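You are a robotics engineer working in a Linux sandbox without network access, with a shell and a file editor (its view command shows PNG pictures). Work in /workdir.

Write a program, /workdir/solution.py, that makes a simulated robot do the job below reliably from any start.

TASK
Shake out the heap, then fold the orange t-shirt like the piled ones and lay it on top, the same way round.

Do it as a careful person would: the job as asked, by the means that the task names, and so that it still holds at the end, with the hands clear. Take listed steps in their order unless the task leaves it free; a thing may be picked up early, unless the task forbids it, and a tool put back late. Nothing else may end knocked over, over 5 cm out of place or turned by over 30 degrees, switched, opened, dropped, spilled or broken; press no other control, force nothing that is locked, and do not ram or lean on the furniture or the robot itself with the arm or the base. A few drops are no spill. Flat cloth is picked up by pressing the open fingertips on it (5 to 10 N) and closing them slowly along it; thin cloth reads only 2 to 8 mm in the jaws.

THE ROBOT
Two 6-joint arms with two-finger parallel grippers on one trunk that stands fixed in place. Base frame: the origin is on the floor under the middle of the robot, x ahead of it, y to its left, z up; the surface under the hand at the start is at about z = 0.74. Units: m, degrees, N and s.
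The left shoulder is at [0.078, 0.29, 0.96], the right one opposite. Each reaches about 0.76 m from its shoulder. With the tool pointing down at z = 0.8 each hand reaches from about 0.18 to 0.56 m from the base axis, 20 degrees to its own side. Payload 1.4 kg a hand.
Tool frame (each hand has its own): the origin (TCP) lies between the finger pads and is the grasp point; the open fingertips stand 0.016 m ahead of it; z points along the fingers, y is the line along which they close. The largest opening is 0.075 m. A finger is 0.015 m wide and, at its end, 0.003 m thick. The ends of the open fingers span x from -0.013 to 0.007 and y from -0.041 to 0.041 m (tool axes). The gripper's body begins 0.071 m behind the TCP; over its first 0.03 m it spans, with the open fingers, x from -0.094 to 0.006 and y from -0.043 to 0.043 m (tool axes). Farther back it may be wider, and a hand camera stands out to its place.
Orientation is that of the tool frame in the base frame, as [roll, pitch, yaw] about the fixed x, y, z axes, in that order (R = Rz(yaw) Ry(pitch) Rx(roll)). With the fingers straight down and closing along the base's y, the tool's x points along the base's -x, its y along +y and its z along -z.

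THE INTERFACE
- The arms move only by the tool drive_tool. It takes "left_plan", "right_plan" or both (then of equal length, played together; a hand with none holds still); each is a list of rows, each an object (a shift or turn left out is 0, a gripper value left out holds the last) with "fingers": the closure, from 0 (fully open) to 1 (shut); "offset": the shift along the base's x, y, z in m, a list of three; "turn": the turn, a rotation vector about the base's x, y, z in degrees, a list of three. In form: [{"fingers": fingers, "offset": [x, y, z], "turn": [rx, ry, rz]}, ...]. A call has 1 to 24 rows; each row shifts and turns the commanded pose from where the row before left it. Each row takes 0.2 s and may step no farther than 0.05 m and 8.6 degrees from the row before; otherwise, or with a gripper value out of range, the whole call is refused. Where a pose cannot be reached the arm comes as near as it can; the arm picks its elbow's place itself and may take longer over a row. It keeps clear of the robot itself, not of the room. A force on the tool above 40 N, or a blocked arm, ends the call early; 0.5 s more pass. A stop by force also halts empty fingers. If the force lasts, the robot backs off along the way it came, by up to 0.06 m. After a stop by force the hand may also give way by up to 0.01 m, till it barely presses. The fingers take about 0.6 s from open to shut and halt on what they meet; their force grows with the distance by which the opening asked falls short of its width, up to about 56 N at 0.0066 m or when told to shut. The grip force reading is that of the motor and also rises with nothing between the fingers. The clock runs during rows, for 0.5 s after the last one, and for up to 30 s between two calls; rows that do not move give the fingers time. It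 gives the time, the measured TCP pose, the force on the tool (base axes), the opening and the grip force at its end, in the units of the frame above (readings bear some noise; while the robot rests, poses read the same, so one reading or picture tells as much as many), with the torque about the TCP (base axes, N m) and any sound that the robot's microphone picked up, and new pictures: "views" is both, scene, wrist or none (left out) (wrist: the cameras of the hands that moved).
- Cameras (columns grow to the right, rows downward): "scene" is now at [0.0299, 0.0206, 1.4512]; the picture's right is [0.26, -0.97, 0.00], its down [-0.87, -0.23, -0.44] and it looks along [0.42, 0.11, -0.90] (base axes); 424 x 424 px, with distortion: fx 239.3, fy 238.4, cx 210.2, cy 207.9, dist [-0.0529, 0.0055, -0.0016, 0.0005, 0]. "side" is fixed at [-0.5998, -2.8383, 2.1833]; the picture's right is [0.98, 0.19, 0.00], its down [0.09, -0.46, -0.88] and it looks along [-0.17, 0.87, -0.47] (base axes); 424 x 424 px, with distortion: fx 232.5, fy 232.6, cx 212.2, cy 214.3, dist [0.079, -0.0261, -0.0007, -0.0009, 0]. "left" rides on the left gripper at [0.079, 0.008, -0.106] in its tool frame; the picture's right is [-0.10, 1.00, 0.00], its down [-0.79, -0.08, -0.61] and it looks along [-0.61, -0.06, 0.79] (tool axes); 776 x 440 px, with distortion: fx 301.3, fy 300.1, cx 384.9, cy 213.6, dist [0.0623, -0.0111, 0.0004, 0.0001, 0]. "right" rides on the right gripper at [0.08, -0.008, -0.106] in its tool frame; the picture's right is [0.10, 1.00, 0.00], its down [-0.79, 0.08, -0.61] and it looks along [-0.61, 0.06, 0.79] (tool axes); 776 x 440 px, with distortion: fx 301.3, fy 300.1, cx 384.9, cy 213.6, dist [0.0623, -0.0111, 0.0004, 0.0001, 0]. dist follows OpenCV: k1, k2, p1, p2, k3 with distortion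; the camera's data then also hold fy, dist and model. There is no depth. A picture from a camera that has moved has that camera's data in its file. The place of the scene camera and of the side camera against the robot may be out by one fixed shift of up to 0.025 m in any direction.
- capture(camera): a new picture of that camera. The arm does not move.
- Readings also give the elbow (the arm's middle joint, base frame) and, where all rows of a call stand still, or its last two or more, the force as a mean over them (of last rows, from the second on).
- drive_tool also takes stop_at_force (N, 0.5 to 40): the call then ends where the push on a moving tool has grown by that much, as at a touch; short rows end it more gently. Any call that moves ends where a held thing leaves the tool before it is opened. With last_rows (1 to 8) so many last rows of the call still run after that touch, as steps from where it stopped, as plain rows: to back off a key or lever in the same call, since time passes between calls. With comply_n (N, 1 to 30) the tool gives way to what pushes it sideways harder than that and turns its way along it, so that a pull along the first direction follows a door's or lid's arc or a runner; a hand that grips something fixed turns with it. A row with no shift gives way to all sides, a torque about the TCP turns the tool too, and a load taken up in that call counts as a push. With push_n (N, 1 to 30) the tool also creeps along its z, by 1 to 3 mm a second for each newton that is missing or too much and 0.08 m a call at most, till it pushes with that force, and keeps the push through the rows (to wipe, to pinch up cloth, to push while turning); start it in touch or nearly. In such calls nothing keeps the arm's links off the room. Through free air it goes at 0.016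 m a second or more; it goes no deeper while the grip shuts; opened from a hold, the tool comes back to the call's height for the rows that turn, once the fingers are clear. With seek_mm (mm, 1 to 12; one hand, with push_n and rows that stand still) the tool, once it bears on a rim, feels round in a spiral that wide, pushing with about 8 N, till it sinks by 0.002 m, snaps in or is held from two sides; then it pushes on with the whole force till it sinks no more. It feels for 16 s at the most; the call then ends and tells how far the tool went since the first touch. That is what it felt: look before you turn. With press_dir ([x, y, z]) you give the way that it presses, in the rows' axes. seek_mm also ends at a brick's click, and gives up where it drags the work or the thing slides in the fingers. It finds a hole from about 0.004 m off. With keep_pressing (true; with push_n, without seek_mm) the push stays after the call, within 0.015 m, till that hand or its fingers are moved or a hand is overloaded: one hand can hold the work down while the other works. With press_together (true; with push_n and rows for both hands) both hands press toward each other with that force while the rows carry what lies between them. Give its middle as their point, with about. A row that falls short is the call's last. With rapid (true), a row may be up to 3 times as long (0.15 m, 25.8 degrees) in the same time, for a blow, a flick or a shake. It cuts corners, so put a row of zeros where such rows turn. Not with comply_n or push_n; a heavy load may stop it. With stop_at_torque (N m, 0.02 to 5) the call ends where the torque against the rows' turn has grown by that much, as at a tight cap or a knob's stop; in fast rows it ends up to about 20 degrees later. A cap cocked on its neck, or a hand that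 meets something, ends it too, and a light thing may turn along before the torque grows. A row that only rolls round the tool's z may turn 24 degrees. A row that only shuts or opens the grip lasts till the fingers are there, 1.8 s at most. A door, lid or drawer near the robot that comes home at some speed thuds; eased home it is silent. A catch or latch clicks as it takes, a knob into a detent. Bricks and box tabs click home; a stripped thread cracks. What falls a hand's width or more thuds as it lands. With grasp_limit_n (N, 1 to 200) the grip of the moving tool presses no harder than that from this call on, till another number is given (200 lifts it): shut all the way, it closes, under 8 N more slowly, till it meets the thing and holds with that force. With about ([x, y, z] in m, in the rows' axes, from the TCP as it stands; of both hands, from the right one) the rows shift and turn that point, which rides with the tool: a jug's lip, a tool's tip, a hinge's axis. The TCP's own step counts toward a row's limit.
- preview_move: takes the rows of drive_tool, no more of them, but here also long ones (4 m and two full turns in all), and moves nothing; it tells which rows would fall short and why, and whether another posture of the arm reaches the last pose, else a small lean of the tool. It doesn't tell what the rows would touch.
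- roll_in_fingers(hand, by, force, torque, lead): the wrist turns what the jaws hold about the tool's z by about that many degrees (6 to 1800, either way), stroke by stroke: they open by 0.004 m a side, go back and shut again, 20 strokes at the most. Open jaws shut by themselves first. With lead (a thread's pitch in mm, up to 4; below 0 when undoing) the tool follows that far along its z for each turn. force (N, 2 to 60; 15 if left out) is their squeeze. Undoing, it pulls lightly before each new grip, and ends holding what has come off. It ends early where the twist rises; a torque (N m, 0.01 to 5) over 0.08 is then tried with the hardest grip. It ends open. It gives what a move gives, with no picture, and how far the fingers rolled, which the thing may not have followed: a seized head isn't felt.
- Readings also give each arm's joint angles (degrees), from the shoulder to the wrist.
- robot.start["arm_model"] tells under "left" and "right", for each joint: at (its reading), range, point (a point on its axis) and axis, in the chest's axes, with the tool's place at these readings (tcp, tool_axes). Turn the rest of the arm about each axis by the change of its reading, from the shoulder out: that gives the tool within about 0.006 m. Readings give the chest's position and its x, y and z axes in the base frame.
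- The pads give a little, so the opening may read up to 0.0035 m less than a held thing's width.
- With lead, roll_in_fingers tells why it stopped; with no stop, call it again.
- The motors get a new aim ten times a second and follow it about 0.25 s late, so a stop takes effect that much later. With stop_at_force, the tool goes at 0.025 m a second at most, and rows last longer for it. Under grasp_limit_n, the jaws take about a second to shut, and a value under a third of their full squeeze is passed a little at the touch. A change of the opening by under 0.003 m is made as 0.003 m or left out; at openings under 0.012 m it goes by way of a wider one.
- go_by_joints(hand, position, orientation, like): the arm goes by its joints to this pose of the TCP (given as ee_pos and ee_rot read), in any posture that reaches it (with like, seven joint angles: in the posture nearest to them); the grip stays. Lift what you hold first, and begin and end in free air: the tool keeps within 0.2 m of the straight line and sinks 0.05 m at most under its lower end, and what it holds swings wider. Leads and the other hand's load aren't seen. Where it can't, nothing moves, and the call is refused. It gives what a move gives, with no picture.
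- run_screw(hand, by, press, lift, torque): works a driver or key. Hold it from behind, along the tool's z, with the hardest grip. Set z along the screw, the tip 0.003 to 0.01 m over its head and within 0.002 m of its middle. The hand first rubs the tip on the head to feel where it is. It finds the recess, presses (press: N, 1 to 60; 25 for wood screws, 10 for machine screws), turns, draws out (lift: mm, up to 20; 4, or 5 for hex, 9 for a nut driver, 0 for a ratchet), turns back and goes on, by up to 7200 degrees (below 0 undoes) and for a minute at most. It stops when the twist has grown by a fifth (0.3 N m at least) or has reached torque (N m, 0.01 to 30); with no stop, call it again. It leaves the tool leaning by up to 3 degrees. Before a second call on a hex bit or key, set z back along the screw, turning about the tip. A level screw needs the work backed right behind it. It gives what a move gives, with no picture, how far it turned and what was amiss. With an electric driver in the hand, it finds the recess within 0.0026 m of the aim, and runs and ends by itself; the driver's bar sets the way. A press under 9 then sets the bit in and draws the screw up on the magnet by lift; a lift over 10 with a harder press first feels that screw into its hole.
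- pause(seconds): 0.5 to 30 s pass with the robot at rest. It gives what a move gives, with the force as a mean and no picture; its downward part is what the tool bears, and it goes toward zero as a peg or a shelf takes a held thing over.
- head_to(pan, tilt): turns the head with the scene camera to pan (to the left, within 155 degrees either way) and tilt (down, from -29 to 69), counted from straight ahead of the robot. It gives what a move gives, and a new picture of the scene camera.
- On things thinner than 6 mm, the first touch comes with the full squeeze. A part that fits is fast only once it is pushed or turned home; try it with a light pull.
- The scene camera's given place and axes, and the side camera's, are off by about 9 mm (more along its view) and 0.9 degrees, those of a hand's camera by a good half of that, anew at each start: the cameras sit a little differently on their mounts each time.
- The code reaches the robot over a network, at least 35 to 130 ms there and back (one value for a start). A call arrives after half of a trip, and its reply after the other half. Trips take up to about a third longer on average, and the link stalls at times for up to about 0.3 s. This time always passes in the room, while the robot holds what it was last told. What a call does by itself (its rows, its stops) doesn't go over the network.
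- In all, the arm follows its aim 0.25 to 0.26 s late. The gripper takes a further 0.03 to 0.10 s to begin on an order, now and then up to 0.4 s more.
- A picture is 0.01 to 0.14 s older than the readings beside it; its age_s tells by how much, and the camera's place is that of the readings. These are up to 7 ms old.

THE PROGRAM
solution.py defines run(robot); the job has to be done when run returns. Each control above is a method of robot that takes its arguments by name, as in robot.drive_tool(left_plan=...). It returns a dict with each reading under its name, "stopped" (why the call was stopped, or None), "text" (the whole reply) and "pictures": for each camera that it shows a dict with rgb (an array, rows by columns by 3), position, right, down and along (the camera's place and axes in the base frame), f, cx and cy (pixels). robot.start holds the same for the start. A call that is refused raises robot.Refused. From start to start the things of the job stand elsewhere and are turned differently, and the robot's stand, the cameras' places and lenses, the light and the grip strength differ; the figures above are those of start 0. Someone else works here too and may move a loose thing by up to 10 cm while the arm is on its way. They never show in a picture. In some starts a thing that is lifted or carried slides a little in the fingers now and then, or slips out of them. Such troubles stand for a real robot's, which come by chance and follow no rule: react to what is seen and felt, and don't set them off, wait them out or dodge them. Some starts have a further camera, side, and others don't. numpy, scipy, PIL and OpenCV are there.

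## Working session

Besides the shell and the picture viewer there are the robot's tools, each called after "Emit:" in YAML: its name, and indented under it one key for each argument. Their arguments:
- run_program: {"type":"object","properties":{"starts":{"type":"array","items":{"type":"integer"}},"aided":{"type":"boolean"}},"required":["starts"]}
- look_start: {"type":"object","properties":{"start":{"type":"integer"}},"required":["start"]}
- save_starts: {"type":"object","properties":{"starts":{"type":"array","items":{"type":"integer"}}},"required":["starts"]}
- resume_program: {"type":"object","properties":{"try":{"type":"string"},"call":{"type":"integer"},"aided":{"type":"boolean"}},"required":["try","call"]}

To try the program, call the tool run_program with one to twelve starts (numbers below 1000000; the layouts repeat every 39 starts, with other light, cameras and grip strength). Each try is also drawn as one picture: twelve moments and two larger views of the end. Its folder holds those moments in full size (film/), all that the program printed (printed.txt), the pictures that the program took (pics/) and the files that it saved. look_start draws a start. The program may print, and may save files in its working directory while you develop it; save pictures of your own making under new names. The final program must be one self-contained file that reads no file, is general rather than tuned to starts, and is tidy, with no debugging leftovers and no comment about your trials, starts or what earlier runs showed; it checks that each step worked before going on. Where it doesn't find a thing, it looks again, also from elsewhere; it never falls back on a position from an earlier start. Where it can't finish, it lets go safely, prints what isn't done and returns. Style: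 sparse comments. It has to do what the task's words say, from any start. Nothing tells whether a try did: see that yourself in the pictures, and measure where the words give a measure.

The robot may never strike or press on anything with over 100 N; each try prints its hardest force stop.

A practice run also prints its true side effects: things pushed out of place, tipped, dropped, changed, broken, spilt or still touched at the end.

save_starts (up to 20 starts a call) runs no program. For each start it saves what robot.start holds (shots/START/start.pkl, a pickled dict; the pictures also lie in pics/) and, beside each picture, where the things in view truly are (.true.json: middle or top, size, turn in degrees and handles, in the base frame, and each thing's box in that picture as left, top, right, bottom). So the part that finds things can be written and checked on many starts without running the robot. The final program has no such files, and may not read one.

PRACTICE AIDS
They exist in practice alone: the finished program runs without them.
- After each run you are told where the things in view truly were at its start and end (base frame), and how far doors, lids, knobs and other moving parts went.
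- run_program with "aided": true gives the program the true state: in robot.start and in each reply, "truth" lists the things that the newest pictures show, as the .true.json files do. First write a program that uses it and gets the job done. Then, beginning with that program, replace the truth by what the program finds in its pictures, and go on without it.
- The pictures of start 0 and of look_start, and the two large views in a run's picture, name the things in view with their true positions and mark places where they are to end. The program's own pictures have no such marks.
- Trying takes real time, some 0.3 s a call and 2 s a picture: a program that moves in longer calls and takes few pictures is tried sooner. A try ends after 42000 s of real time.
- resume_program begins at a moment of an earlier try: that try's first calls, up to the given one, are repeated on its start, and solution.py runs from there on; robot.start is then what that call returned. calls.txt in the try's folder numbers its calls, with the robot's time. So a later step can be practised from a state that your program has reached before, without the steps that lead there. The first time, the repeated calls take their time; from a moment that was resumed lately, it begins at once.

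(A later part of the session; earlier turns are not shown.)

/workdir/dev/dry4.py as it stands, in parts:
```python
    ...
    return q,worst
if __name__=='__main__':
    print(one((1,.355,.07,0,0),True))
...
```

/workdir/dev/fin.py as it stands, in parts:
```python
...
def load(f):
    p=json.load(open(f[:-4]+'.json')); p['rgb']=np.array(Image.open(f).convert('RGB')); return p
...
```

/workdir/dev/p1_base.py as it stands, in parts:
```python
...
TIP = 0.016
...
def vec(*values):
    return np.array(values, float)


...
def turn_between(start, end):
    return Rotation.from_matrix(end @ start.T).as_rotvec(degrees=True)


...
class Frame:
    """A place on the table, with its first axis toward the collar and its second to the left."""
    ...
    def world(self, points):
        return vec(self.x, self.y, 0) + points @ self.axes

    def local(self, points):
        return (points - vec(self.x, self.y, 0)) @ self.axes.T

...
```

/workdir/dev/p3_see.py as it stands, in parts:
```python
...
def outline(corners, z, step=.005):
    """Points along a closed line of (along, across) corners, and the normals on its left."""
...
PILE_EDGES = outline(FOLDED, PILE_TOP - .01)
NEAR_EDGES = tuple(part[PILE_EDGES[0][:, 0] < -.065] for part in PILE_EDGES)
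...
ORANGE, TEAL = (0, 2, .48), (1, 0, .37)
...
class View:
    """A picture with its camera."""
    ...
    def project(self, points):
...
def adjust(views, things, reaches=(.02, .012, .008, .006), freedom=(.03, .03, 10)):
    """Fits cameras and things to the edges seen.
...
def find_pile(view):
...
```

```bash
cd /workdir; python dev/fin.py 066 475 448 442 450 477 439 440 441 443 451 452; cat dev/pk9.py dev/pl.py dev/sp.py
```

```text
 475 beyond near -14 far   3 right   4 left  19 | size 165 x 181 (176 x 158) fill 0.87 turn   1 star [-0.  6.] 
 448 beyond near -22 far  -2 right   8 left   6 | size 152 x 172 (176 x 158) fill 0.87 turn  -5 star [0. 0.] 
 442 beyond near   1 far -15 right -16 left -11 | size 162 x 131 (176 x 158) fill 0.91 turn   4 star [-39.  -4.] 
 450 beyond near -15 far  -5 right   0 left  11 | size 156 x 169 (176 x 158) fill 0.87 turn  -0 star [-15.   4.] 
 477 beyond near  -9 far  -8 right  -1 left  -5 | size 158 x 151 (176 x 158) fill 0.90 turn  -3 star [-11.   2.] 
 439 beyond near   2 far  -2 right   1 left   2 | size 175 x 161 (176 x 158) fill 0.92 turn   3 star [-28. -11.] 
 440 beyond near  -1 far  -7 right  -7 left   0 | size 168 x 151 (176 x 158) fill 0.90 turn  -3 star [-28.   0.] 
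 441 beyond near  -4 far   2 right  -8 left   5 | size 174 x 156 (176 x 158) fill 0.86 turn   8 star [-22.  -1.] 
 443 beyond near   4 far   1 right  -1 left  -4 | size 181 x 153 (176 x 158) fill 0.91 turn   2 star [-13.  -9.] 
 451 beyond near  -8 far   6 right  15 left  -3 | size 174 x 170 (176 x 158) fill 0.86 turn  -7 star [-20.  -6.] 
 452 beyond near   4 far   4 right   7 left  12 | size 184 x 178 (176 x 158) fill 0.89 turn  -0 star [-30.   4.] 
import sys, pickle, glob, json
exec(''.join(open('/workdir/dev/'+f).read() for f in ('p1_base.py','p2_arm.py','p3_see.py','p4_job.py')))
from PIL import Image
def tr(T):
    o=[t for t in T if 'orange' in t['name']][0]; p=[t for t in T if 'teal' in t['name']]
    return o,(Frame(*p[0]['centre'][:2],p[0]['yaw']+90) if p else None)
def star2(view, pile, cut):
    z = PILE_TOP + .031
    rgb, orange = view.sample(GRID + UP * z), (view.cover(ORANGE, z) > 0) & drawn(1.2 * FOLDED, pile)
    seen = np.where(orange, -1., rgb.min(-1) > .5 * np.median(rgb[orange, 0]))
    def pattern(frame):
        return (2. * drawn(.95 * STAR, frame) - drawn(1.4 * STAR, frame)) * (frame.local(GRID)[..., 0] > cut)
    star = pile(0, 0) + offset_between(pattern(pile), seen)
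    found = pattern(Frame(*star[:2], pile.angle))
    return '%4.0f %4.0f (%.2f)'%(*(pile.local(star)[:2]-STAR_ON_PILE)*1e3, seen[found > 0].mean() - seen[found < 0].mean())
def load(f):
    p=json.load(open(f[:-4]+'.json')); p['rgb']=np.array(Image.open(f).convert('RGB')); return p
tiles=[]
for f in sys.argv[1:]:
    if f.endswith('pkl'):
        d=pickle.load(open(f,'rb')); pile=Frame(*d['pile'])
        if not d.get('during'): continue
        P=tr(d['during'])[1] or pile
        o=tr(d['during'])[0]; n=P.local(np.array(o['neck'])); c=P.local(np.array(o['centre']))
        cam=HandCamera.__new__(HandCamera); cam.shift=d['shift']; cam.cast=1.; v0=cam.view(*d['sight']); tip=d['sight'][1]
    else:
        v0=View(load(f)); M=np.array([[.1,1,0],[-.79,.08,-.61],[-.61,.06,.79]]).T; att=v0.axes@np.linalg.inv(M)
        tip=v0.position-att@vec(.08,-.008,-.106-TIP); n=c=vec(np.nan,np.nan)
        pile=find_pile(View(load(f.split('pics/')[0]+'pics/002_scene.png')))
    v=adjust([(v0,tip,vec(.006,.006,.003,3,3,3))],[(TEAL,NEAR_EDGES,pile)],freedom=0)[0][0]
    name=f.split('runs/')[-1][:-4].replace('/peek',':').replace('_start','/').replace('/pics/',':')
    across = np.linspace(-.055, .055, 21)
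    points = np.array([pile(.075, b, PILE_TOP + .016) for b in across])
    found, off = v.ends(ORANGE, points, points * 0 + pile.axes[0], .045)
    e=np.median(off[found]) if found.sum()>10 else np.nan
    print('%-12s c %4.0f %4.0f neck %4.0f |'%(name,c[0]*1e3,c[1]*1e3,n[0]*1e3),*[star2(v,pile,k) for k in (-1,-.004,.004)],'edge %.0f slope %.2f hand %s'%(e*1e3,shoulder_slope(v,pile,0) or 0,(pile.local(tip)*1e3).round()))
    N=300; r=.13; a,b=np.meshgrid(np.linspace(r,-r,N),np.linspace(r,-r,N),indexing='ij')
    im=np.nan_to_num(v.sample(pile.world(np.dstack([a,b,0*a+PILE_TOP+.025])))).clip(0,255).astype(np.uint8)
    cv2.polylines(im,[np.round((r-FOLDED[:,::-1])/(2*r)*(N-1)).astype(np.int32)],True,(0,255,255),1); cv2.putText(im,name,(4,16),0,.5,(255,255,0),1); tiles.append(im)
while len(tiles)%5: tiles.append(tiles[0]*0)
Image.fromarray(np.vstack([np.hstack(tiles[i:i+5]) for i in range(0,min(len(tiles),25),5)])).save('/workdir/m.png')
import glob,json,sys
for d in sys.argv[1:]:
    for f in sorted(glob.glob(d+'/pics/*_right.json'))[3:]:
        j=json.load(open(f))
        if j['position'][1]<-.1 and j['position'][2]>.93: print(f[:-5]+'.png')
# sp.py dirs: strip and packet of final-build runs
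import sys,glob,json
exec(''.join(open('/workdir/dev/'+f).read() for f in ('p1_base.py','p2_arm.py','p3_see.py','p4_job.py')))
from PIL import Image
from multiprocessing import Pool
def load(f):
    p=json.load(open(f[:-4]+'.json')); p['rgb']=np.array(Image.open(f).convert('RGB')); return p
def one(d):
    fs=sorted(glob.glob(d+'/pics/*_scene.png')); ims=[]; fr=None; txt=''
    for f in fs[4:]:
        if glob.glob(f.replace('scene','left')): continue
        p=load(f); v=View(p); sh=Shirt(v)
        if sh.area<.01 or not sh.rise: continue
        try: st=sh.state(5 if fr is None else fr.angle)
        except Exception: continue
        if st==STRIP and not ims: fr,l,w=sh.box(5); txt='%.0f %.0f %.0f'%tuple(1e3*(sh.edge(fr,a,1)-sh.edge(fr,a,-1)) for a in (l-.03,0,.06-l)); fr=fr.moved(-l); top=.36
        elif st==PACKET and len(ims)==1: top=.21
        else: continue
        a,b=np.meshgrid(np.arange(top,-.015,-.001),np.arange(.11,-.11,-.001),indexing='ij')
        ims.append(cv2.remap(p['rgb'],v.project(fr.world(np.dstack([a,b,0*a+(.752 if top>.3 else .757)]))).astype(np.float32),None,cv2.INTER_CUBIC))
    if len(ims)<2: return np.zeros((480,176,3),np.uint8)
    im=cv2.resize(np.vstack(ims),(176,480),interpolation=cv2.INTER_AREA); cv2.putText(im,d.split('start')[1]+': '+txt,(2,12),0,.45,(255,255,0),1); return im
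with Pool(4) as p: T=p.map(one,sys.argv[1:])
n=8 if len(T)>12 else 6
while len(T)%n: T.append(T[0]*0)
Image.fromarray(np.vstack([np.hstack(T[i:i+n]) for i in range(0,len(T),n)])).save('/workdir/m.png')
```

View /workdir/m.png

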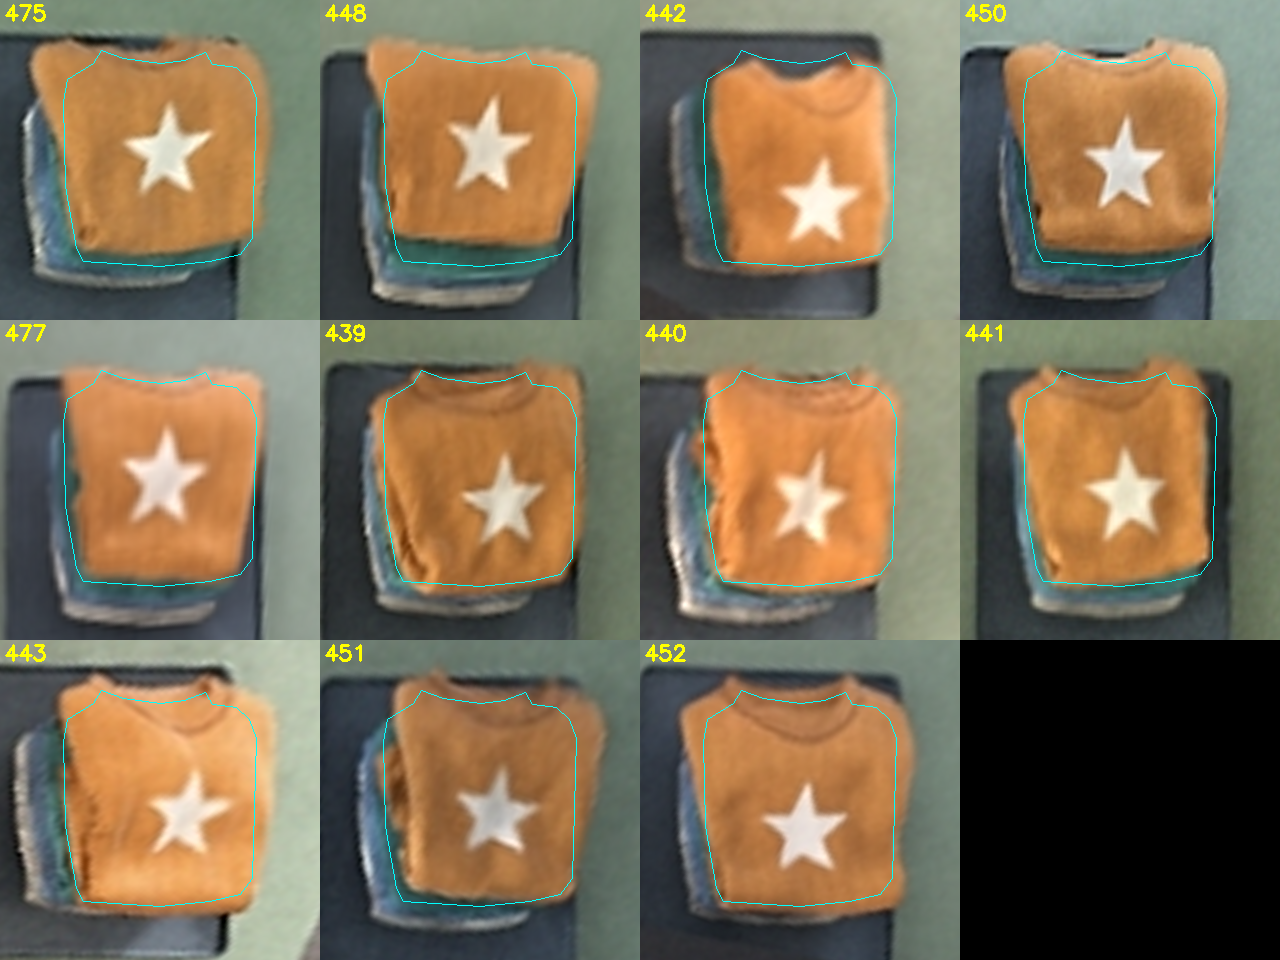

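```bash
cd /workdir; python dev/pk9.py $(python dev/pl.py $(for s in 475 448 442 450 477 439 440 441 443 451 452; do echo runs/066_start$s; done))
```

```text
066/475:102_right c  nan  nan neck  nan |   -2    3 (0.89)   -2    5 (1.14)   -4    6 (1.06) edge -17 slope 0.21 hand [-55. -32. 837.]
066/448:103_right c  nan  nan neck  nan |   -8    7 (1.01)  -10    7 (1.52)  -10    7 (1.48) edge -18 slope -0.09 hand [-40. -25. 834.]
066/448:108_right c  nan  nan neck  nan |    1   13 (1.08)   -1   13 (1.56)   -1   13 (1.58) edge -14 slope -0.00 hand [-27. -19. 835.]
066/442:112_right c  nan  nan neck  nan |  -15   -7 (0.83)  -16   -8 (1.52)  -16   -8 (1.59) edge -11 slope -0.01 hand [-70. -47. 843.]
066/442:117_right c  nan  nan neck  nan |   -1   -0 (0.81)   -4   -1 (1.47)   -4   -1 (1.54) edge 1 slope 0.02 hand [-53. -43. 842.]
066/450:102_right c  nan  nan neck  nan |   -9    8 (0.90)  -11    8 (1.26)  -11    8 (1.17) edge -11 slope 0.08 hand [-30. -46. 838.]
066/450:107_right c  nan  nan neck  nan |   10    1 (0.75)   -1    5 (1.13)   -2    3 (1.17) edge -7 slope 0.10 hand [-18. -53. 837.]
066/477:111_right c  nan  nan neck  nan |    4   28 (0.95)    4   28 (1.23)    4   28 (1.20) edge 19 slope 0.24 hand [-52. -51. 841.]
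066/477:116_right c  nan  nan neck  nan |    8    8 (1.17)    8    8 (1.45)    8    8 (1.45) edge 16 slope 0.05 hand [-58. -66. 841.]
066/439:106_right c  nan  nan neck  nan |   -6   -9 (1.00)   -7  -11 (1.63)   -6   -9 (1.71) edge 4 slope 0.09 hand [-45. -66. 842.]
066/440:113_right c  nan  nan neck  nan |    5    8 (1.36)    5    8 (1.47)    5    8 (1.32) edge 2 slope -0.01 hand [-57. -52. 852.]
066/441:109_right c  nan  nan neck  nan |   -2   -1 (0.85)   -4   -1 (1.49)   -4   -1 (1.47) edge 8 slope 0.09 hand [-35. -62. 836.]
066/441:114_right c  nan  nan neck  nan |   13    8 (0.96)    7    7 (1.51)    7    7 (1.50) edge 16 slope 0.16 hand [-25. -58. 836.]
066/443:095_right c  nan  nan neck  nan |    6    9 (0.57)    3    8 (0.81)    3    8 (0.75) edge -10 slope 0.08 hand [-49. -15. 849.]
066/451:110_right c  nan  nan neck  nan |   -3  -10 (1.01)   -3  -12 (1.36)   -5  -10 (1.24) edge -19 slope -0.03 hand [-46. -34. 833.]
066/451:115_right c  nan  nan neck  nan |   -4   -4 (1.02)   -4   -6 (1.47)   -6   -4 (1.37) edge -20 slope 0.05 hand [-41. -31. 833.]
066/452:108_right c  nan  nan neck  nan |   -5   -2 (0.86)  -10   -3 (1.18)  -10   -3 (1.08) edge -3 slope 0.09 hand [-50. -53. 836.]
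```

View /workdir/m.png

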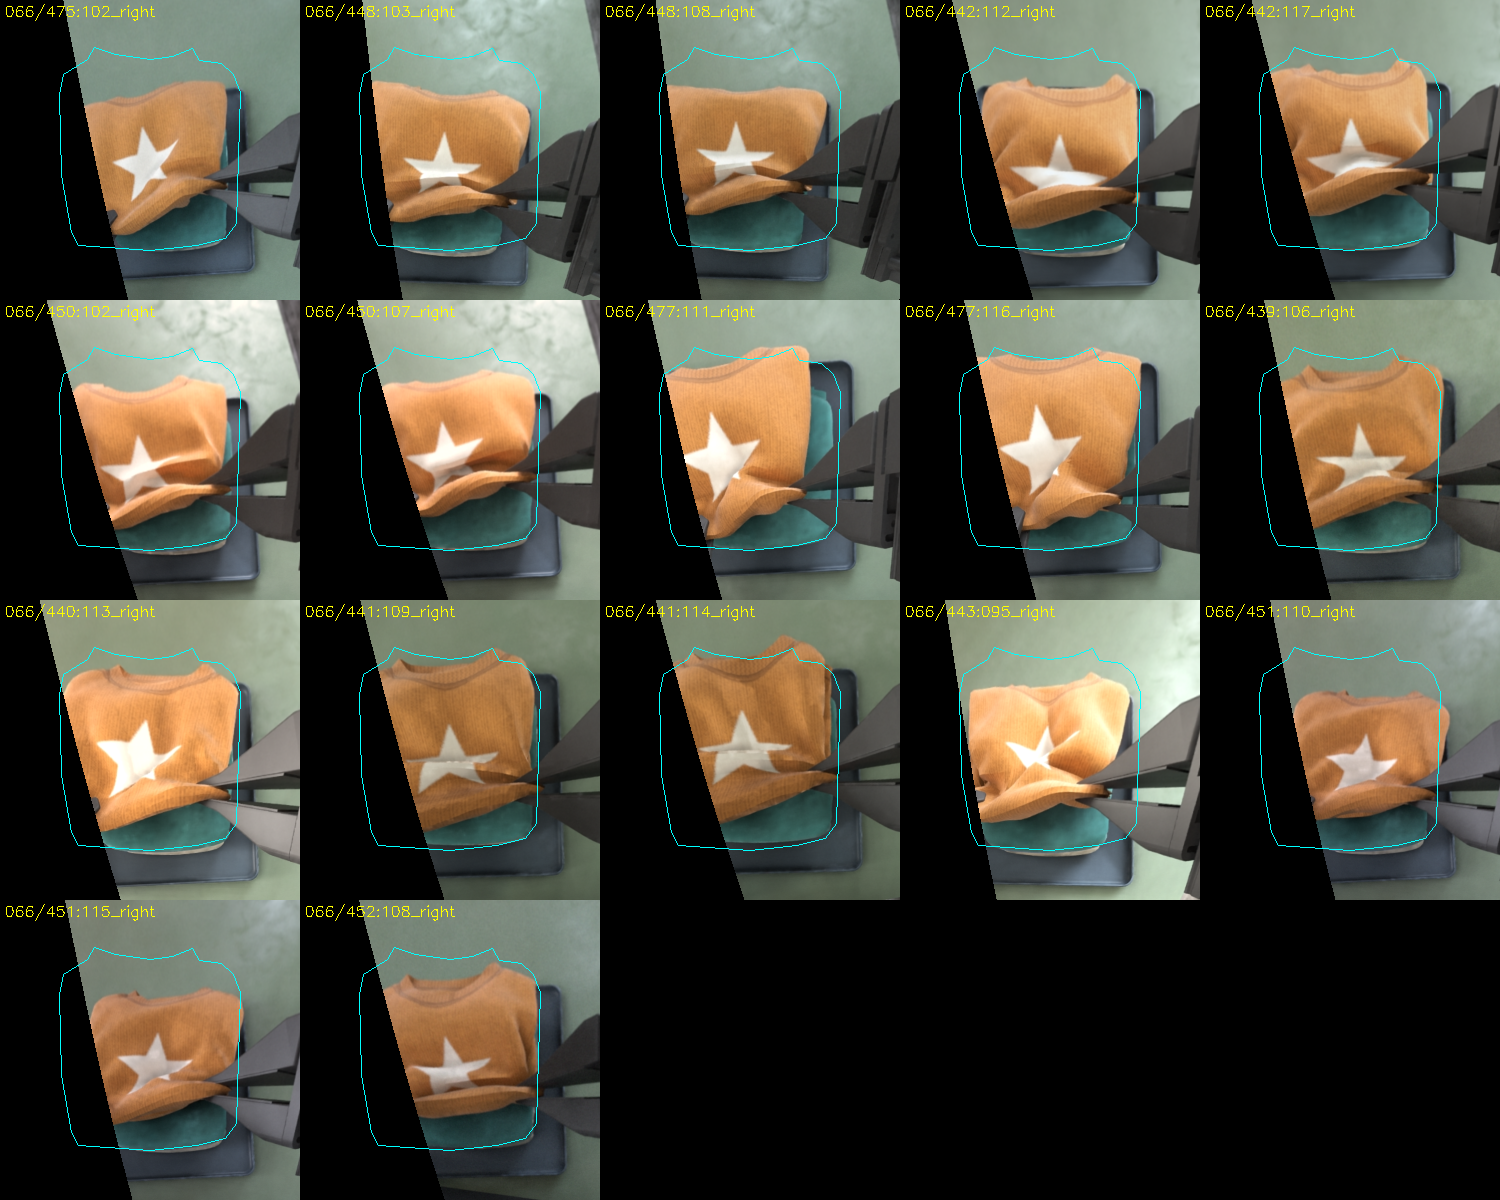

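```bash
cd /workdir; python - <<'E'
import json,numpy as np,glob
exec(open('dev/p1_base.py').read())
for n in range(0,39,3):
    T=json.load(open(f'shots/{n}/pics/000_scene.true.json'))['things']
    if n==0:
        for t in T: print({k:v for k,v in t.items() if k in('name','centre','size','yaw','top')})
    p=[t for t in T if 'teal' in t['name']][0]; P=Frame(*p['centre'][:2],p['yaw']+90)
    for t in T:
        if 'shirt' not in t['name']: print(n,t['name'],(P.local(np.array(t['centre']))*1e3).round(),t.get('size'),round(t['yaw']-p['yaw'],1))
E
ls runs | tail -50 | tr '\n' ' '; ls runs/*/peek*.pkl | wc -l; ls runs/*/peek*.pkl | cut -d_ -f1 | sort | uniq -c
```

```text
{'name': 'orange baby t-shirt', 'centre': [0.484, 0.076, 0.742]}
{'name': 'folded teal t-shirt', 'centre': [0.426, -0.403, 0.794], 'size': [0.163, 0.178, 0.02], 'yaw': -96.0}
{'name': 'folded blue t-shirt', 'centre': [0.429, -0.406, 0.774], 'size': [0.163, 0.178, 0.02], 'yaw': -96.0}
{'name': 'folded cream t-shirt', 'centre': [0.426, -0.41, 0.754], 'size': [0.163, 0.178, 0.02], 'yaw': -97.0}
{'name': 'clothes tray', 'centre': [0.428, -0.403, 0.746], 'size': [0.23, 0.26, 0.012], 'yaw': -96.0}
0 clothes tray [  2.   0. 746.] [0.23, 0.26, 0.012] 0.0
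3 clothes tray [  1.   0. 746.] [0.23, 0.26, 0.012] 0.0
6 clothes tray [  1.   1. 746.] [0.23, 0.26, 0.012] 0.0
9 clothes tray [  1.   1. 746.] [0.23, 0.26, 0.012] 0.0
12 clothes tray [  1.   1. 746.] [0.23, 0.26, 0.012] 0.0
15 clothes tray [  1.   1. 746.] [0.23, 0.26, 0.012] 0.0
18 clothes tray [  1.   1. 746.] [0.23, 0.26, 0.012] 0.0
062_start304 063_start248 063_start303 063_start304 063_start312 063_start314 063_start315 063_start317 063_start318 063_start319 063_start322 063_start323 063_start324 064_start32 064_start33 064_start34 064_start35 064_start36 064_start37 064_start38 064_start405 064_start406 064_start408 064_start410 064_start416 065_start421 065_start428 065_start429 065_start430 065_start431 065_start432 065_start433 065_start434 065_start435 065_start436 065_start437 065_start438 066_start439 066_start440 066_start441 066_start442 066_start443 066_start446 066_start448 066_start450 066_start451 066_start452 066_start475 066_start477 067_start446 112
     24 runs/059
     20 runs/060
     22 runs/061
     24 runs/062
     22 runs/063Traceback (most recent call last):
  File "<stdin>", line 4, in <module>
FileNotFoundError: [Errno 2] No such file or directory: 'shots/21/pics/000_scene.true.json'
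```

```bash
cd /workdir; python - <<'E'
from PIL import Image
import numpy as np
fs=['475/pics/102','448/pics/108','477/pics/116','443/pics/095','441/pics/114','452/pics/108']
T=[np.array(Image.open(f'runs/066_start{f}_right.png').convert('RGB')) for f in fs]
Image.fromarray(np.vstack([np.hstack(T[i:i+2]) for i in (0,2,4)])).save('m.png')
E
```

```text
(no output)
```

View /workdir/m.png

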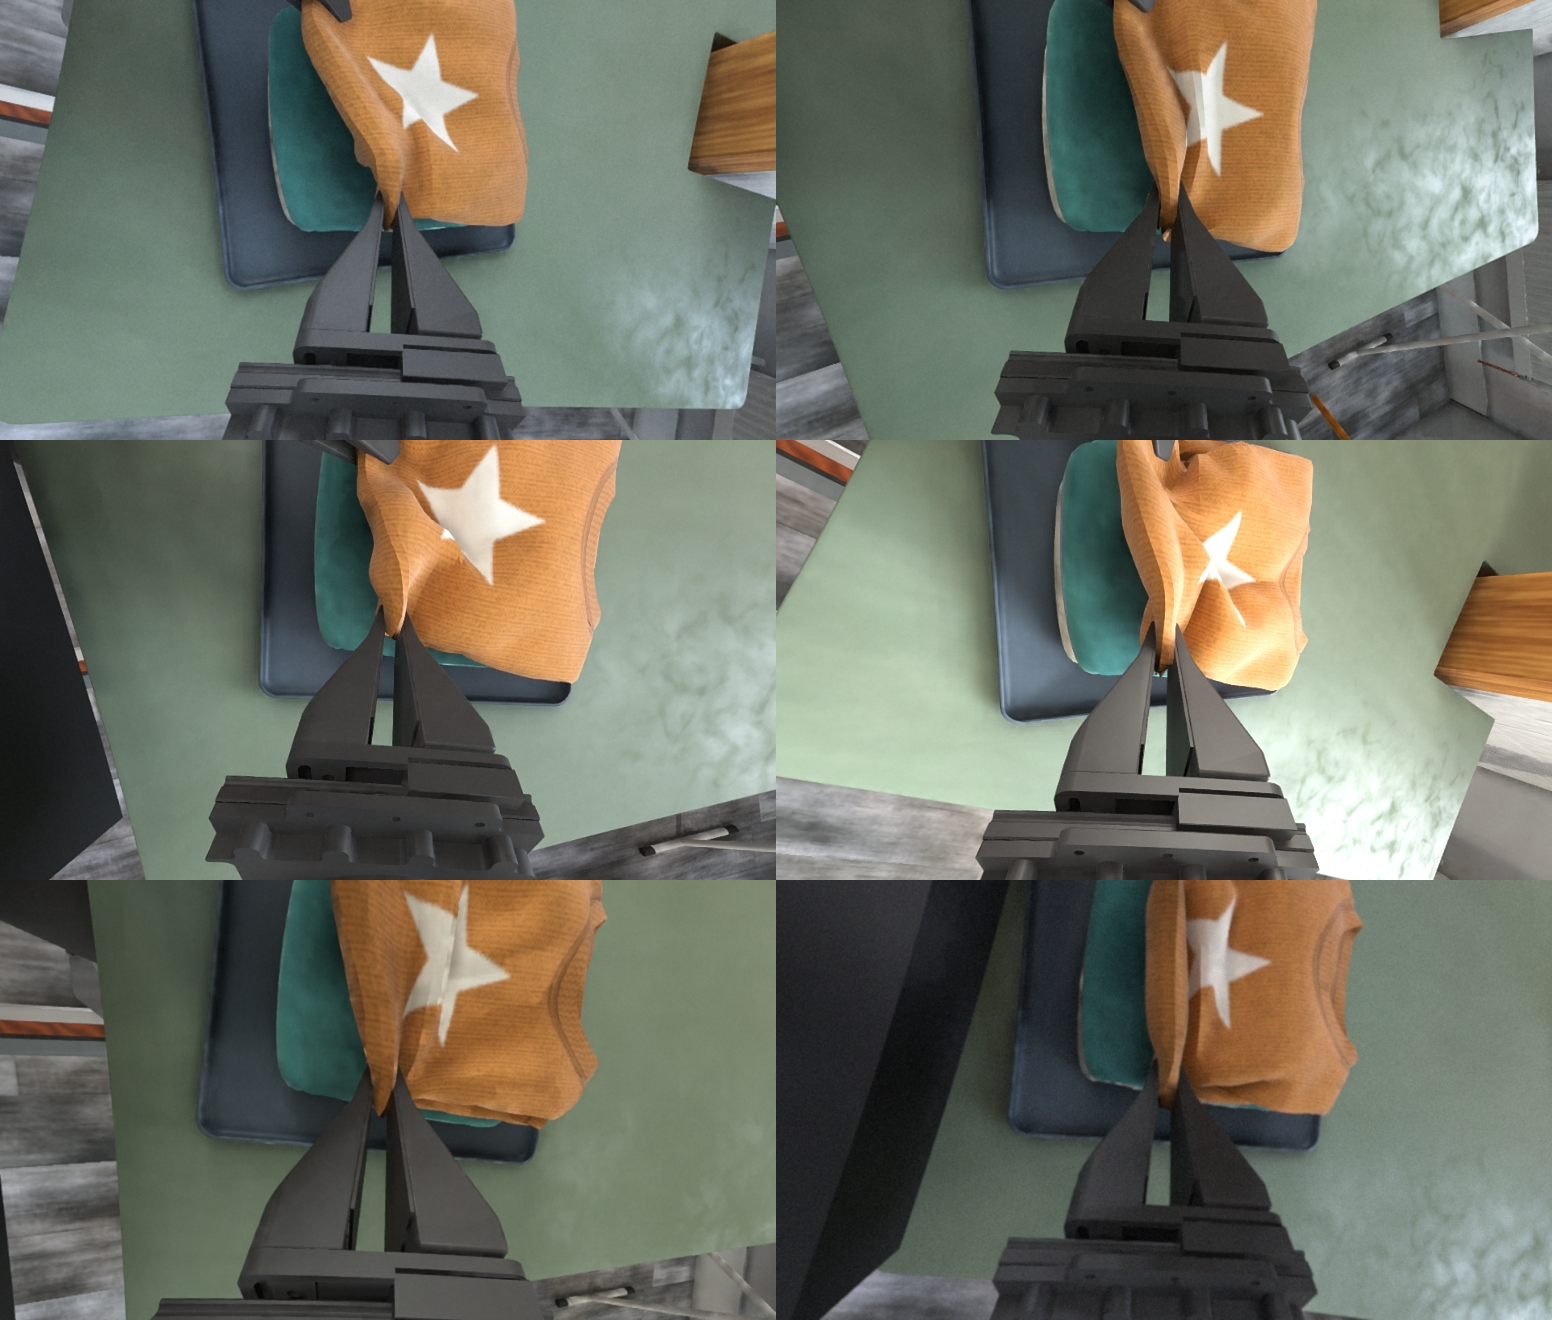

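```bash
cd /workdir; cat > dev/pk11.py <<'E'
import sys, pickle, glob, json
exec(''.join(open('/workdir/dev/'+f).read() for f in ('p1_base.py','p2_arm.py','p3_see.py','p4_job.py')))
from PIL import Image
from multiprocessing import Pool
def tr(T):
    o=[t for t in T if 'orange' in t['name']][0]; p=[t for t in T if 'teal' in t['name']]
    return o,(Frame(*p[0]['centre'][:2],p[0]['yaw']+90) if p else None)
def load(f):
    p=json.load(open(f[:-4]+'.json')); p['rgb']=np.array(Image.open(f).convert('RGB')); return p
TRAY=np.array([(-.129,.116),(.131,.116),(.131,-.114),(-.129,-.114)])
def draw(v,pile,name):
    im=np.nan_to_num(v.rgb).clip(0,255).astype(np.uint8)
    for pts,c in((outline(TRAY,.752)[0],(255,0,255)),(outline(TRAY,.74)[0],(255,255,0)),(PILE_EDGES[0],(0,255,255))):
        for p in v.project(pile.world(pts)): cv2.circle(im,p.round().astype(int).tolist(),1,c,-1)
    cv2.putText(im,name,(104,16),0,.5,(255,255,0),1); return im[:340,100:650]
if __name__=='__main__':
  tiles=[]
  for f in sys.argv[1:]:
    v0=View(load(f)); M=np.array([[.1,1,0],[-.79,.08,-.61],[-.61,.06,.79]]).T; att=v0.axes@np.linalg.inv(M)
    tip=v0.position-att@vec(.08,-.008,-.106-TIP)
    pile=find_pile(View(load(f.split('pics/')[0]+'pics/002_scene.png')))
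    v=adjust([(v0,tip,vec(.006,.006,.003,3,3,3))],[(TEAL,NEAR_EDGES,pile)],freedom=0)[0][0]
    name=f.split('runs/')[-1][:-4]
    print(name,(pile.local(v.position)*1e3).round(),(pile.axes@turn_between(v0.axes,v.axes)).round(1))
    tiles.append(draw(v,pile,name))
  while len(tiles)%3: tiles.append(tiles[0]*0)
  Image.fromarray(np.vstack([np.hstack(tiles[i:i+3]) for i in range(0,len(tiles),3)])).save('/workdir/m.png')
E
python dev/pk11.py $(for f in 475/pics/102 448/pics/108 450/pics/107 451/pics/115 477/pics/116 443/pics/095 441/pics/114 452/pics/108 442/pics/117; do echo runs/066_start${f}_right.png; done)
```

```text
066_start475/pics/102_right [-90. -40. 973.] [-1.2 -0.7 -0.1]
066_start448/pics/108_right [-87. -20. 972.] [-1.2  0.8 -3.2]
066_start450/pics/107_right [-80. -57. 975.] [-0.3  1.2  6. ]
066_start451/pics/115_right [-87. -42. 969.] [-1.2 -0.4  1.6]
066_start477/pics/116_right [-88. -59. 982.] [ 1.  -0.8  1.7]
066_start443/pics/095_right [-98.  -5. 984.] [-2.2 -0.3 -0.3]
066_start441/pics/114_right [-57. -59. 979.] [1.  0.3 3.1]
066_start452/pics/108_right [-78. -75. 978.] [-0.9 -0.6  3.8]
066_start442/pics/117_right [-83. -50. 977.] [ 0.3 -1.4  2.9]
```

View /workdir/m.png

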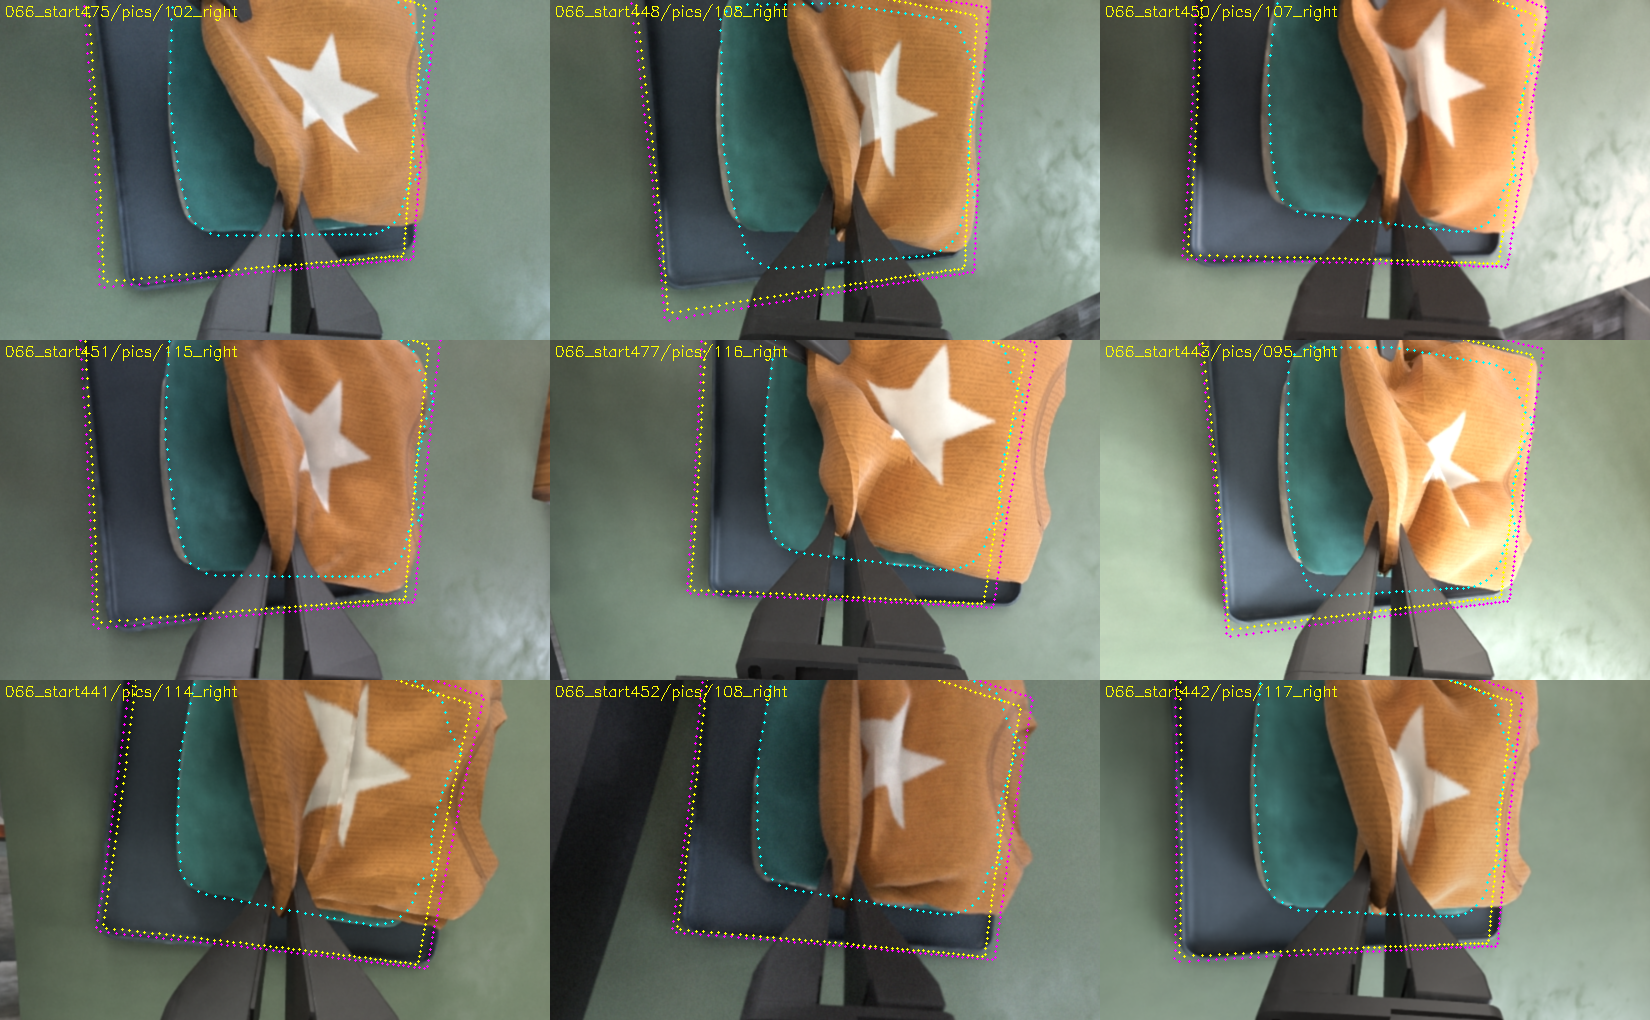

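```bash
cd /workdir; ls runs/066_start475 runs/066_start475/pics | head -30; ls shots; python - <<'E'
import json,numpy as np,glob
exec(open('dev/p1_base.py').read())
for f in sorted(glob.glob('shots/*/pics/000_scene.true.json')):
    T=json.load(open(f))['things']
    p=[t for t in T if 'teal' in t['name']]
    if not p: continue
    p=p[0]; P=Frame(*p['centre'][:2],p['yaw']+90)
    print(f.split('/')[1],[(t['name'].split()[1],(P.local(np.array(t['centre']))[:2]*1e3).round().tolist(),round(t['yaw']-p['yaw'])) for t in T if 'yaw' in t and 'teal' not in t['name']])
E
python - <<'E'
from PIL import Image
import numpy as np,glob
T=[]
for s in (475,477,448):
    fs=sorted(glob.glob(f'/workdir/runs/066_start{s}/pics/*_right.png'))
    T+=[np.array(Image.open(f).convert('RGB')) for f in (fs[1],fs[-1])]
Image.fromarray(np.vstack([np.hstack(T[i:i+2]) for i in (0,2,4)])).save('/workdir/m.png')
E
```

```text
runs/066_start475:
calls.txt
film
film.png
pics
printed.txt
solution.py

runs/066_start475/pics:
000_left.json
000_left.png
000_right.json
000_right.png
000_scene.json
000_scene.png
000_side.json
000_side.png
002_scene.json
002_scene.png
003_left.json
003_left.png
003_right.json
003_right.png
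007_scene.json
007_scene.png
017_scene.json
017_scene.png
021_left.json
021_left.png
021_right.json
0
1
10
11
117
118
119
12
120
121
122
123
124
125
126
127
128
129
13
130
131
132
133
134
135
136
14
15
16
17
18
19
2
3
39
4
40
41
42
43
44
45
46
47
48
49
5
50
51
52
53
54
55
56
57
58
6
7
78
79
8
80
81
82
83
84
85
86
87
88
89
9
90
91
92
93
94
95
96
97
0 [('blue', [3.0, -3.0], 0), ('cream', [1.0, -7.0], -1), ('tray', [2.0, 0.0], 0)]
1 [('blue', [4.0, 3.0], 0), ('cream', [1.0, 0.0], -1), ('tray', [1.0, 0.0], 0)]
10 [('blue', [5.0, 2.0], 0), ('cream', [1.0, -2.0], -1), ('tray', [1.0, 1.0], 0)]
11 [('blue', [5.0, 6.0], 1), ('cream', [3.0, 4.0], 0), ('tray', [1.0, 1.0], 0)]
117 [('blue', [3.0, -3.0], 0), ('cream', [-0.0, -7.0], -1), ('tray', [1.0, 1.0], 0)]
118 [('blue', [4.0, 3.0], 0), ('cream', [1.0, 0.0], -1), ('tray', [1.0, 0.0], 0)]
119 [('blue', [5.0, 7.0], 0), ('cream', [2.0, 3.0], -1), ('tray', [0.0, 1.0], -1)]
12 [('blue', [4.0, -5.0], 1), ('cream', [2.0, -9.0], -1), ('tray', [1.0, 1.0], 0)]
120 [('blue', [3.0, -1.0], 1), ('cream', [0.0, -5.0], 0), ('tray', [1.0, 0.0], 0)]
121 [('blue', [5.0, 6.0], 0), ('cream', [3.0, 3.0], -1), ('tray', [1.0, 1.0], 0)]
122 [('blue', [4.0, -6.0], 0), ('cream', [1.0, -8.0], -1), ('tray', [1.0, 1.0], 0)]
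123 [('blue', [4.0, 1.0], 0), ('cream', [0.0, -3.0], -1), ('tray', [1.0, 0.0], 0)]
124 [('blue', [6.0, 6.0], 0), ('cream', [3.0, 2.0], -1), ('tray', [1.0, 1.0], -1)]
125 [('blue', [3.0, -4.0], 0), ('cream', [1.0, -8.0], -1), ('tray', [1.0, 0.0], 0)]
126 [('blue', [4.0, -7.0], 1), ('cream', [1.0, -10.0], -1), ('tray', [1.0, 1.0], 0)]
127 [('blue', [5.0, 2.0], 0), ('cream', [1.0, -2.0], -1), ('tray', [1.0, 1.0], 0)]
128 [('blue', [5.0, 6.0], 1), ('cream', [3.0, 4.0], 0), ('tray', [1.0, 1.0], 0)]
129 [('blue', [4.0, -5.0], 1), ('cream', [2.0, -9.0], -1), ('tray', [1.0, 1.0], 0)]
13 [('blue', [3.0, 3.0], 1), ('cream', [1.0, 0.0], -1), ('tray', [1.0, 0.0], 0)]
130 [('blue', [3.0, 3.0], 1), ('cream', [0.0, 1.0], -1), ('tray', [0.0, 1.0], 0)]
131 [('blue', [4.0, 4.0], 0), ('cream', [2.0, 1.0], -1), ('tray', [1.0, 0.0], 0)]
132 [('blue', [5.0, -7.0], 0), ('cream', [2.0, -9.0], -1), ('tray', [1.0, 0.0], 0)]
133 [('blue', [4.0, -7.0], 1), ('cream', [2.0, -10.0], -1), ('tray', [1.0, 0.0], 0)]
134 [('blue', [5.0, 6.0], 0), ('cream', [3.0, 2.0], -1), ('tray', [1.0, 1.0], 0)]
135 [('blue', [6.0, 6.0], 0), ('cream', [3.0, 4.0], -1), ('tray', [1.0, 1.0], 0)]
136 [('blue', [5.0, -7.0], 1), ('cream', [1.0, -11.0], 0), ('tray', [1.0, 0.0], 0)]
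14 [('blue', [4.0, 4.0], 0), ('cream', [2.0, 1.0], -1), ('tray', [1.0, 0.0], 0)]
15 [('blue', [4.0, -6.0], 0), ('cream', [1.0, -8.0], -1), ('tray', [1.0, 1.0], 0)]
16 [('blue', [4.0, -7.0], 1), ('cream', [2.0, -10.0], -1), ('tray', [1.0, 0.0], 0)]
17 [('blue', [5.0, 6.0], 0), ('cream', [3.0, 2.0], -1), ('tray', [1.0, 1.0], 0)]
18 [('blue', [6.0, 6.0], 0), ('cream', [3.0, 4.0], -1), ('tray', [1.0, 1.0], 0)]
19 [('blue', [4.0, -6.0], 1), ('cream', [2.0, -10.0], 0), ('tray', [1.0, 1.0], 0)]
2 [('blue', [5.0, 7.0], 0), ('cream', [2.0, 3.0], -1), ('tray', [0.0, 1.0], -1)]
3 [('blue', [3.0, -1.0], 1), ('cream', [0.0, -5.0], 0), ('tray', [1.0, 0.0], 0)]
39 [('blue', [3.0, -3.0], 0), ('cream', [1.0, -7.0], -1), ('tray', [2.0, 0.0], 0)]
4 [('blue', [5.0, 6.0], 0), ('cream', [3.0, 3.0], -1), ('tray', [1.0, 1.0], 0)]
40 [('blue', [4.0, 3.0], 0), ('cream', [1.0, 0.0], -1), ('tray', [1.0, 0.0], 0)]
41 [('blue', [5.0, 7.0], 0), ('cream', [2.0, 3.0], -1), ('tray', [0.0, 1.0], -1)]
42 [('blue', [3.0, -1.0], 1), ('cream', [0.0, -5.0], 0), ('tray', [1.0, 0.0], 0)]
43 [('blue', [5.0, 6.0], 0), ('cream', [3.0, 3.0], -1), ('tray', [1.0, 1.0], 0)]
44 [('blue', [4.0, -6.0], 0), ('cream', [1.0, -8.0], -1), ('tray', [1.0, 1.0], 0)]
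45 [('blue', [4.0, 1.0], 0), ('cream', [0.0, -3.0], -1), ('tray', [1.0, 1.0], 0)]
46 [('blue', [6.0, 6.0], 0), ('cream', [3.0, 3.0], -1), ('tray', [1.0, 1.0], 0)]
47 [('blue', [3.0, -4.0], 0), ('cream', [1.0, -7.0], -1), ('tray', [1.0, 0.0], 0)]
48 [('blue', [4.0, -7.0], 1), ('cream', [1.0, -10.0], -1), ('tray', [1.0, 1.0], 0)]
49 [('blue', [5.0, 2.0], 0), ('cream', [1.0, -2.0], -1), ('tray', [1.0, 1.0], 0)]
5 [('blue', [4.0, -6.0], 0), ('cream', [1.0, -8.0], -1), ('tray', [1.0, 1.0], 0)]
50 [('blue', [5.0, 6.0], 1), ('cream', [3.0, 4.0], 0), ('tray', [1.0, 1.0], 0)]
51 [('blue', [4.0, -5.0], 1), ('cream', [2.0, -9.0], -1), ('tray', [1.0, 1.0], 0)]
52 [('blue', [3.0, 3.0], 1), ('cream', [1.0, 0.0], -1), ('tray', [1.0, 0.0], 0)]
53 [('blue', [4.0, 4.0], 0), ('cream', [2.0, 1.0], -1), ('tray', [1.0, 0.0], 0)]
54 [('blue', [4.0, -6.0], 0), ('cream', [1.0, -8.0], -1), ('tray', [1.0, 1.0], 0)]
55 [('blue', [4.0, -7.0], 1), ('cream', [2.0, -10.0], -1), ('tray', [1.0, 0.0], 0)]
56 [('blue', [5.0, 6.0], 0), ('cream', [2.0, 3.0], -1), ('tray', [0.0, 1.0], 0)]
57 [('blue', [6.0, 6.0], 0), ('cream', [3.0, 4.0], -1), ('tray', [1.0, 1.0], 0)]
58 [('blue', [4.0, -6.0], 1), ('cream', [2.0, -10.0], 0), ('tray', [1.0, 1.0], 0)]
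6 [('blue', [4.0, 1.0], 0), ('cream', [0.0, -3.0], -1), ('tray', [1.0, 1.0], 0)]
7 [('blue', [6.0, 6.0], 0), ('cream', [3.0, 3.0], -1), ('tray', [1.0, 1.0], 0)]
78 [('blue', [3.0, -3.0], 0), ('cream', [1.0, -7.0], -1), ('tray', [2.0, 0.0], 0)]
79 [('blue', [4.0, 3.0], 0), ('cream', [1.0, 0.0], -1), ('tray', [1.0, 0.0], 0)]
8 [('blue', [3.0, -4.0], 0), ('cream', [1.0, -8.0], -1), ('tray', [1.0, 0.0], 0)]
80 [('blue', [5.0, 7.0], 0), ('cream', [2.0, 3.0], -1), ('tray', [0.0, 1.0], -1)]
81 [('blue', [3.0, -1.0], 1), ('cream', [0.0, -5.0], 0), ('tray', [1.0, 0.0], 0)]
82 [('blue', [5.0, 6.0], 0), ('cream', [3.0, 3.0], -1), ('tray', [1.0, 1.0], 0)]
83 [('blue', [4.0, -6.0], 0), ('cream', [1.0, -8.0], -1), ('tray', [1.0, 1.0], 0)]
84 [('blue', [4.0, 1.0], 0), ('cream', [0.0, -3.0], -1), ('tray', [1.0, 0.0], 0)]
85 [('blue', [6.0, 6.0], 0), ('cream', [3.0, 2.0], -1), ('tray', [1.0, 1.0], -1)]
86 [('blue', [3.0, -4.0], 0), ('cream', [1.0, -7.0], -1), ('tray', [1.0, 0.0], 0)]
87 [('blue', [4.0, -7.0], 1), ('cream', [1.0, -10.0], -1), ('tray', [1.0, 1.0], 0)]
88 [('blue', [5.0, 2.0], 0), ('cream', [1.0, -2.0], -1), ('tray', [1.0, -0.0], 0)]
89 [('blue', [5.0, 6.0], 1), ('cream', [3.0, 4.0], 0), ('tray', [1.0, 1.0], 0)]
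9 [('blue', [4.0, -7.0], 1), ('cream', [1.0, -10.0], -1), ('tray', [1.0, 1.0], 0)]
90 [('blue', [4.0, -5.0], 1), ('cream', [2.0, -9.0], -1), ('tray', [1.0, 1.0], 0)]
91 [('blue', [3.0, 3.0], 1), ('cream', [1.0, 0.0], -1), ('tray', [1.0, 0.0], 0)]
92 [('blue', [4.0, 4.0], 0), ('cream', [2.0, 1.0], -1), ('tray', [1.0, 0.0], 0)]
93 [('blue', [4.0, -6.0], 0), ('cream', [1.0, -8.0], -1), ('tray', [1.0, 1.0], 0)]
94 [('blue', [4.0, -7.0], 1), ('cream', [2.0, -10.0], -1), ('tray', [1.0, 0.0], 0)]
95 [('blue', [5.0, 6.0], 0), ('cream', [2.0, 3.0], -1), ('tray', [0.0, 1.0], 0)]
96 [('blue', [6.0, 6.0], 0), ('cream', [3.0, 4.0], -1), ('tray', [1.0, 1.0], 0)]
97 [('blue', [4.0, -6.0], 1), ('cream', [2.0, -10.0], 0), ('tray', [1.0, 1.0], 0)]
```

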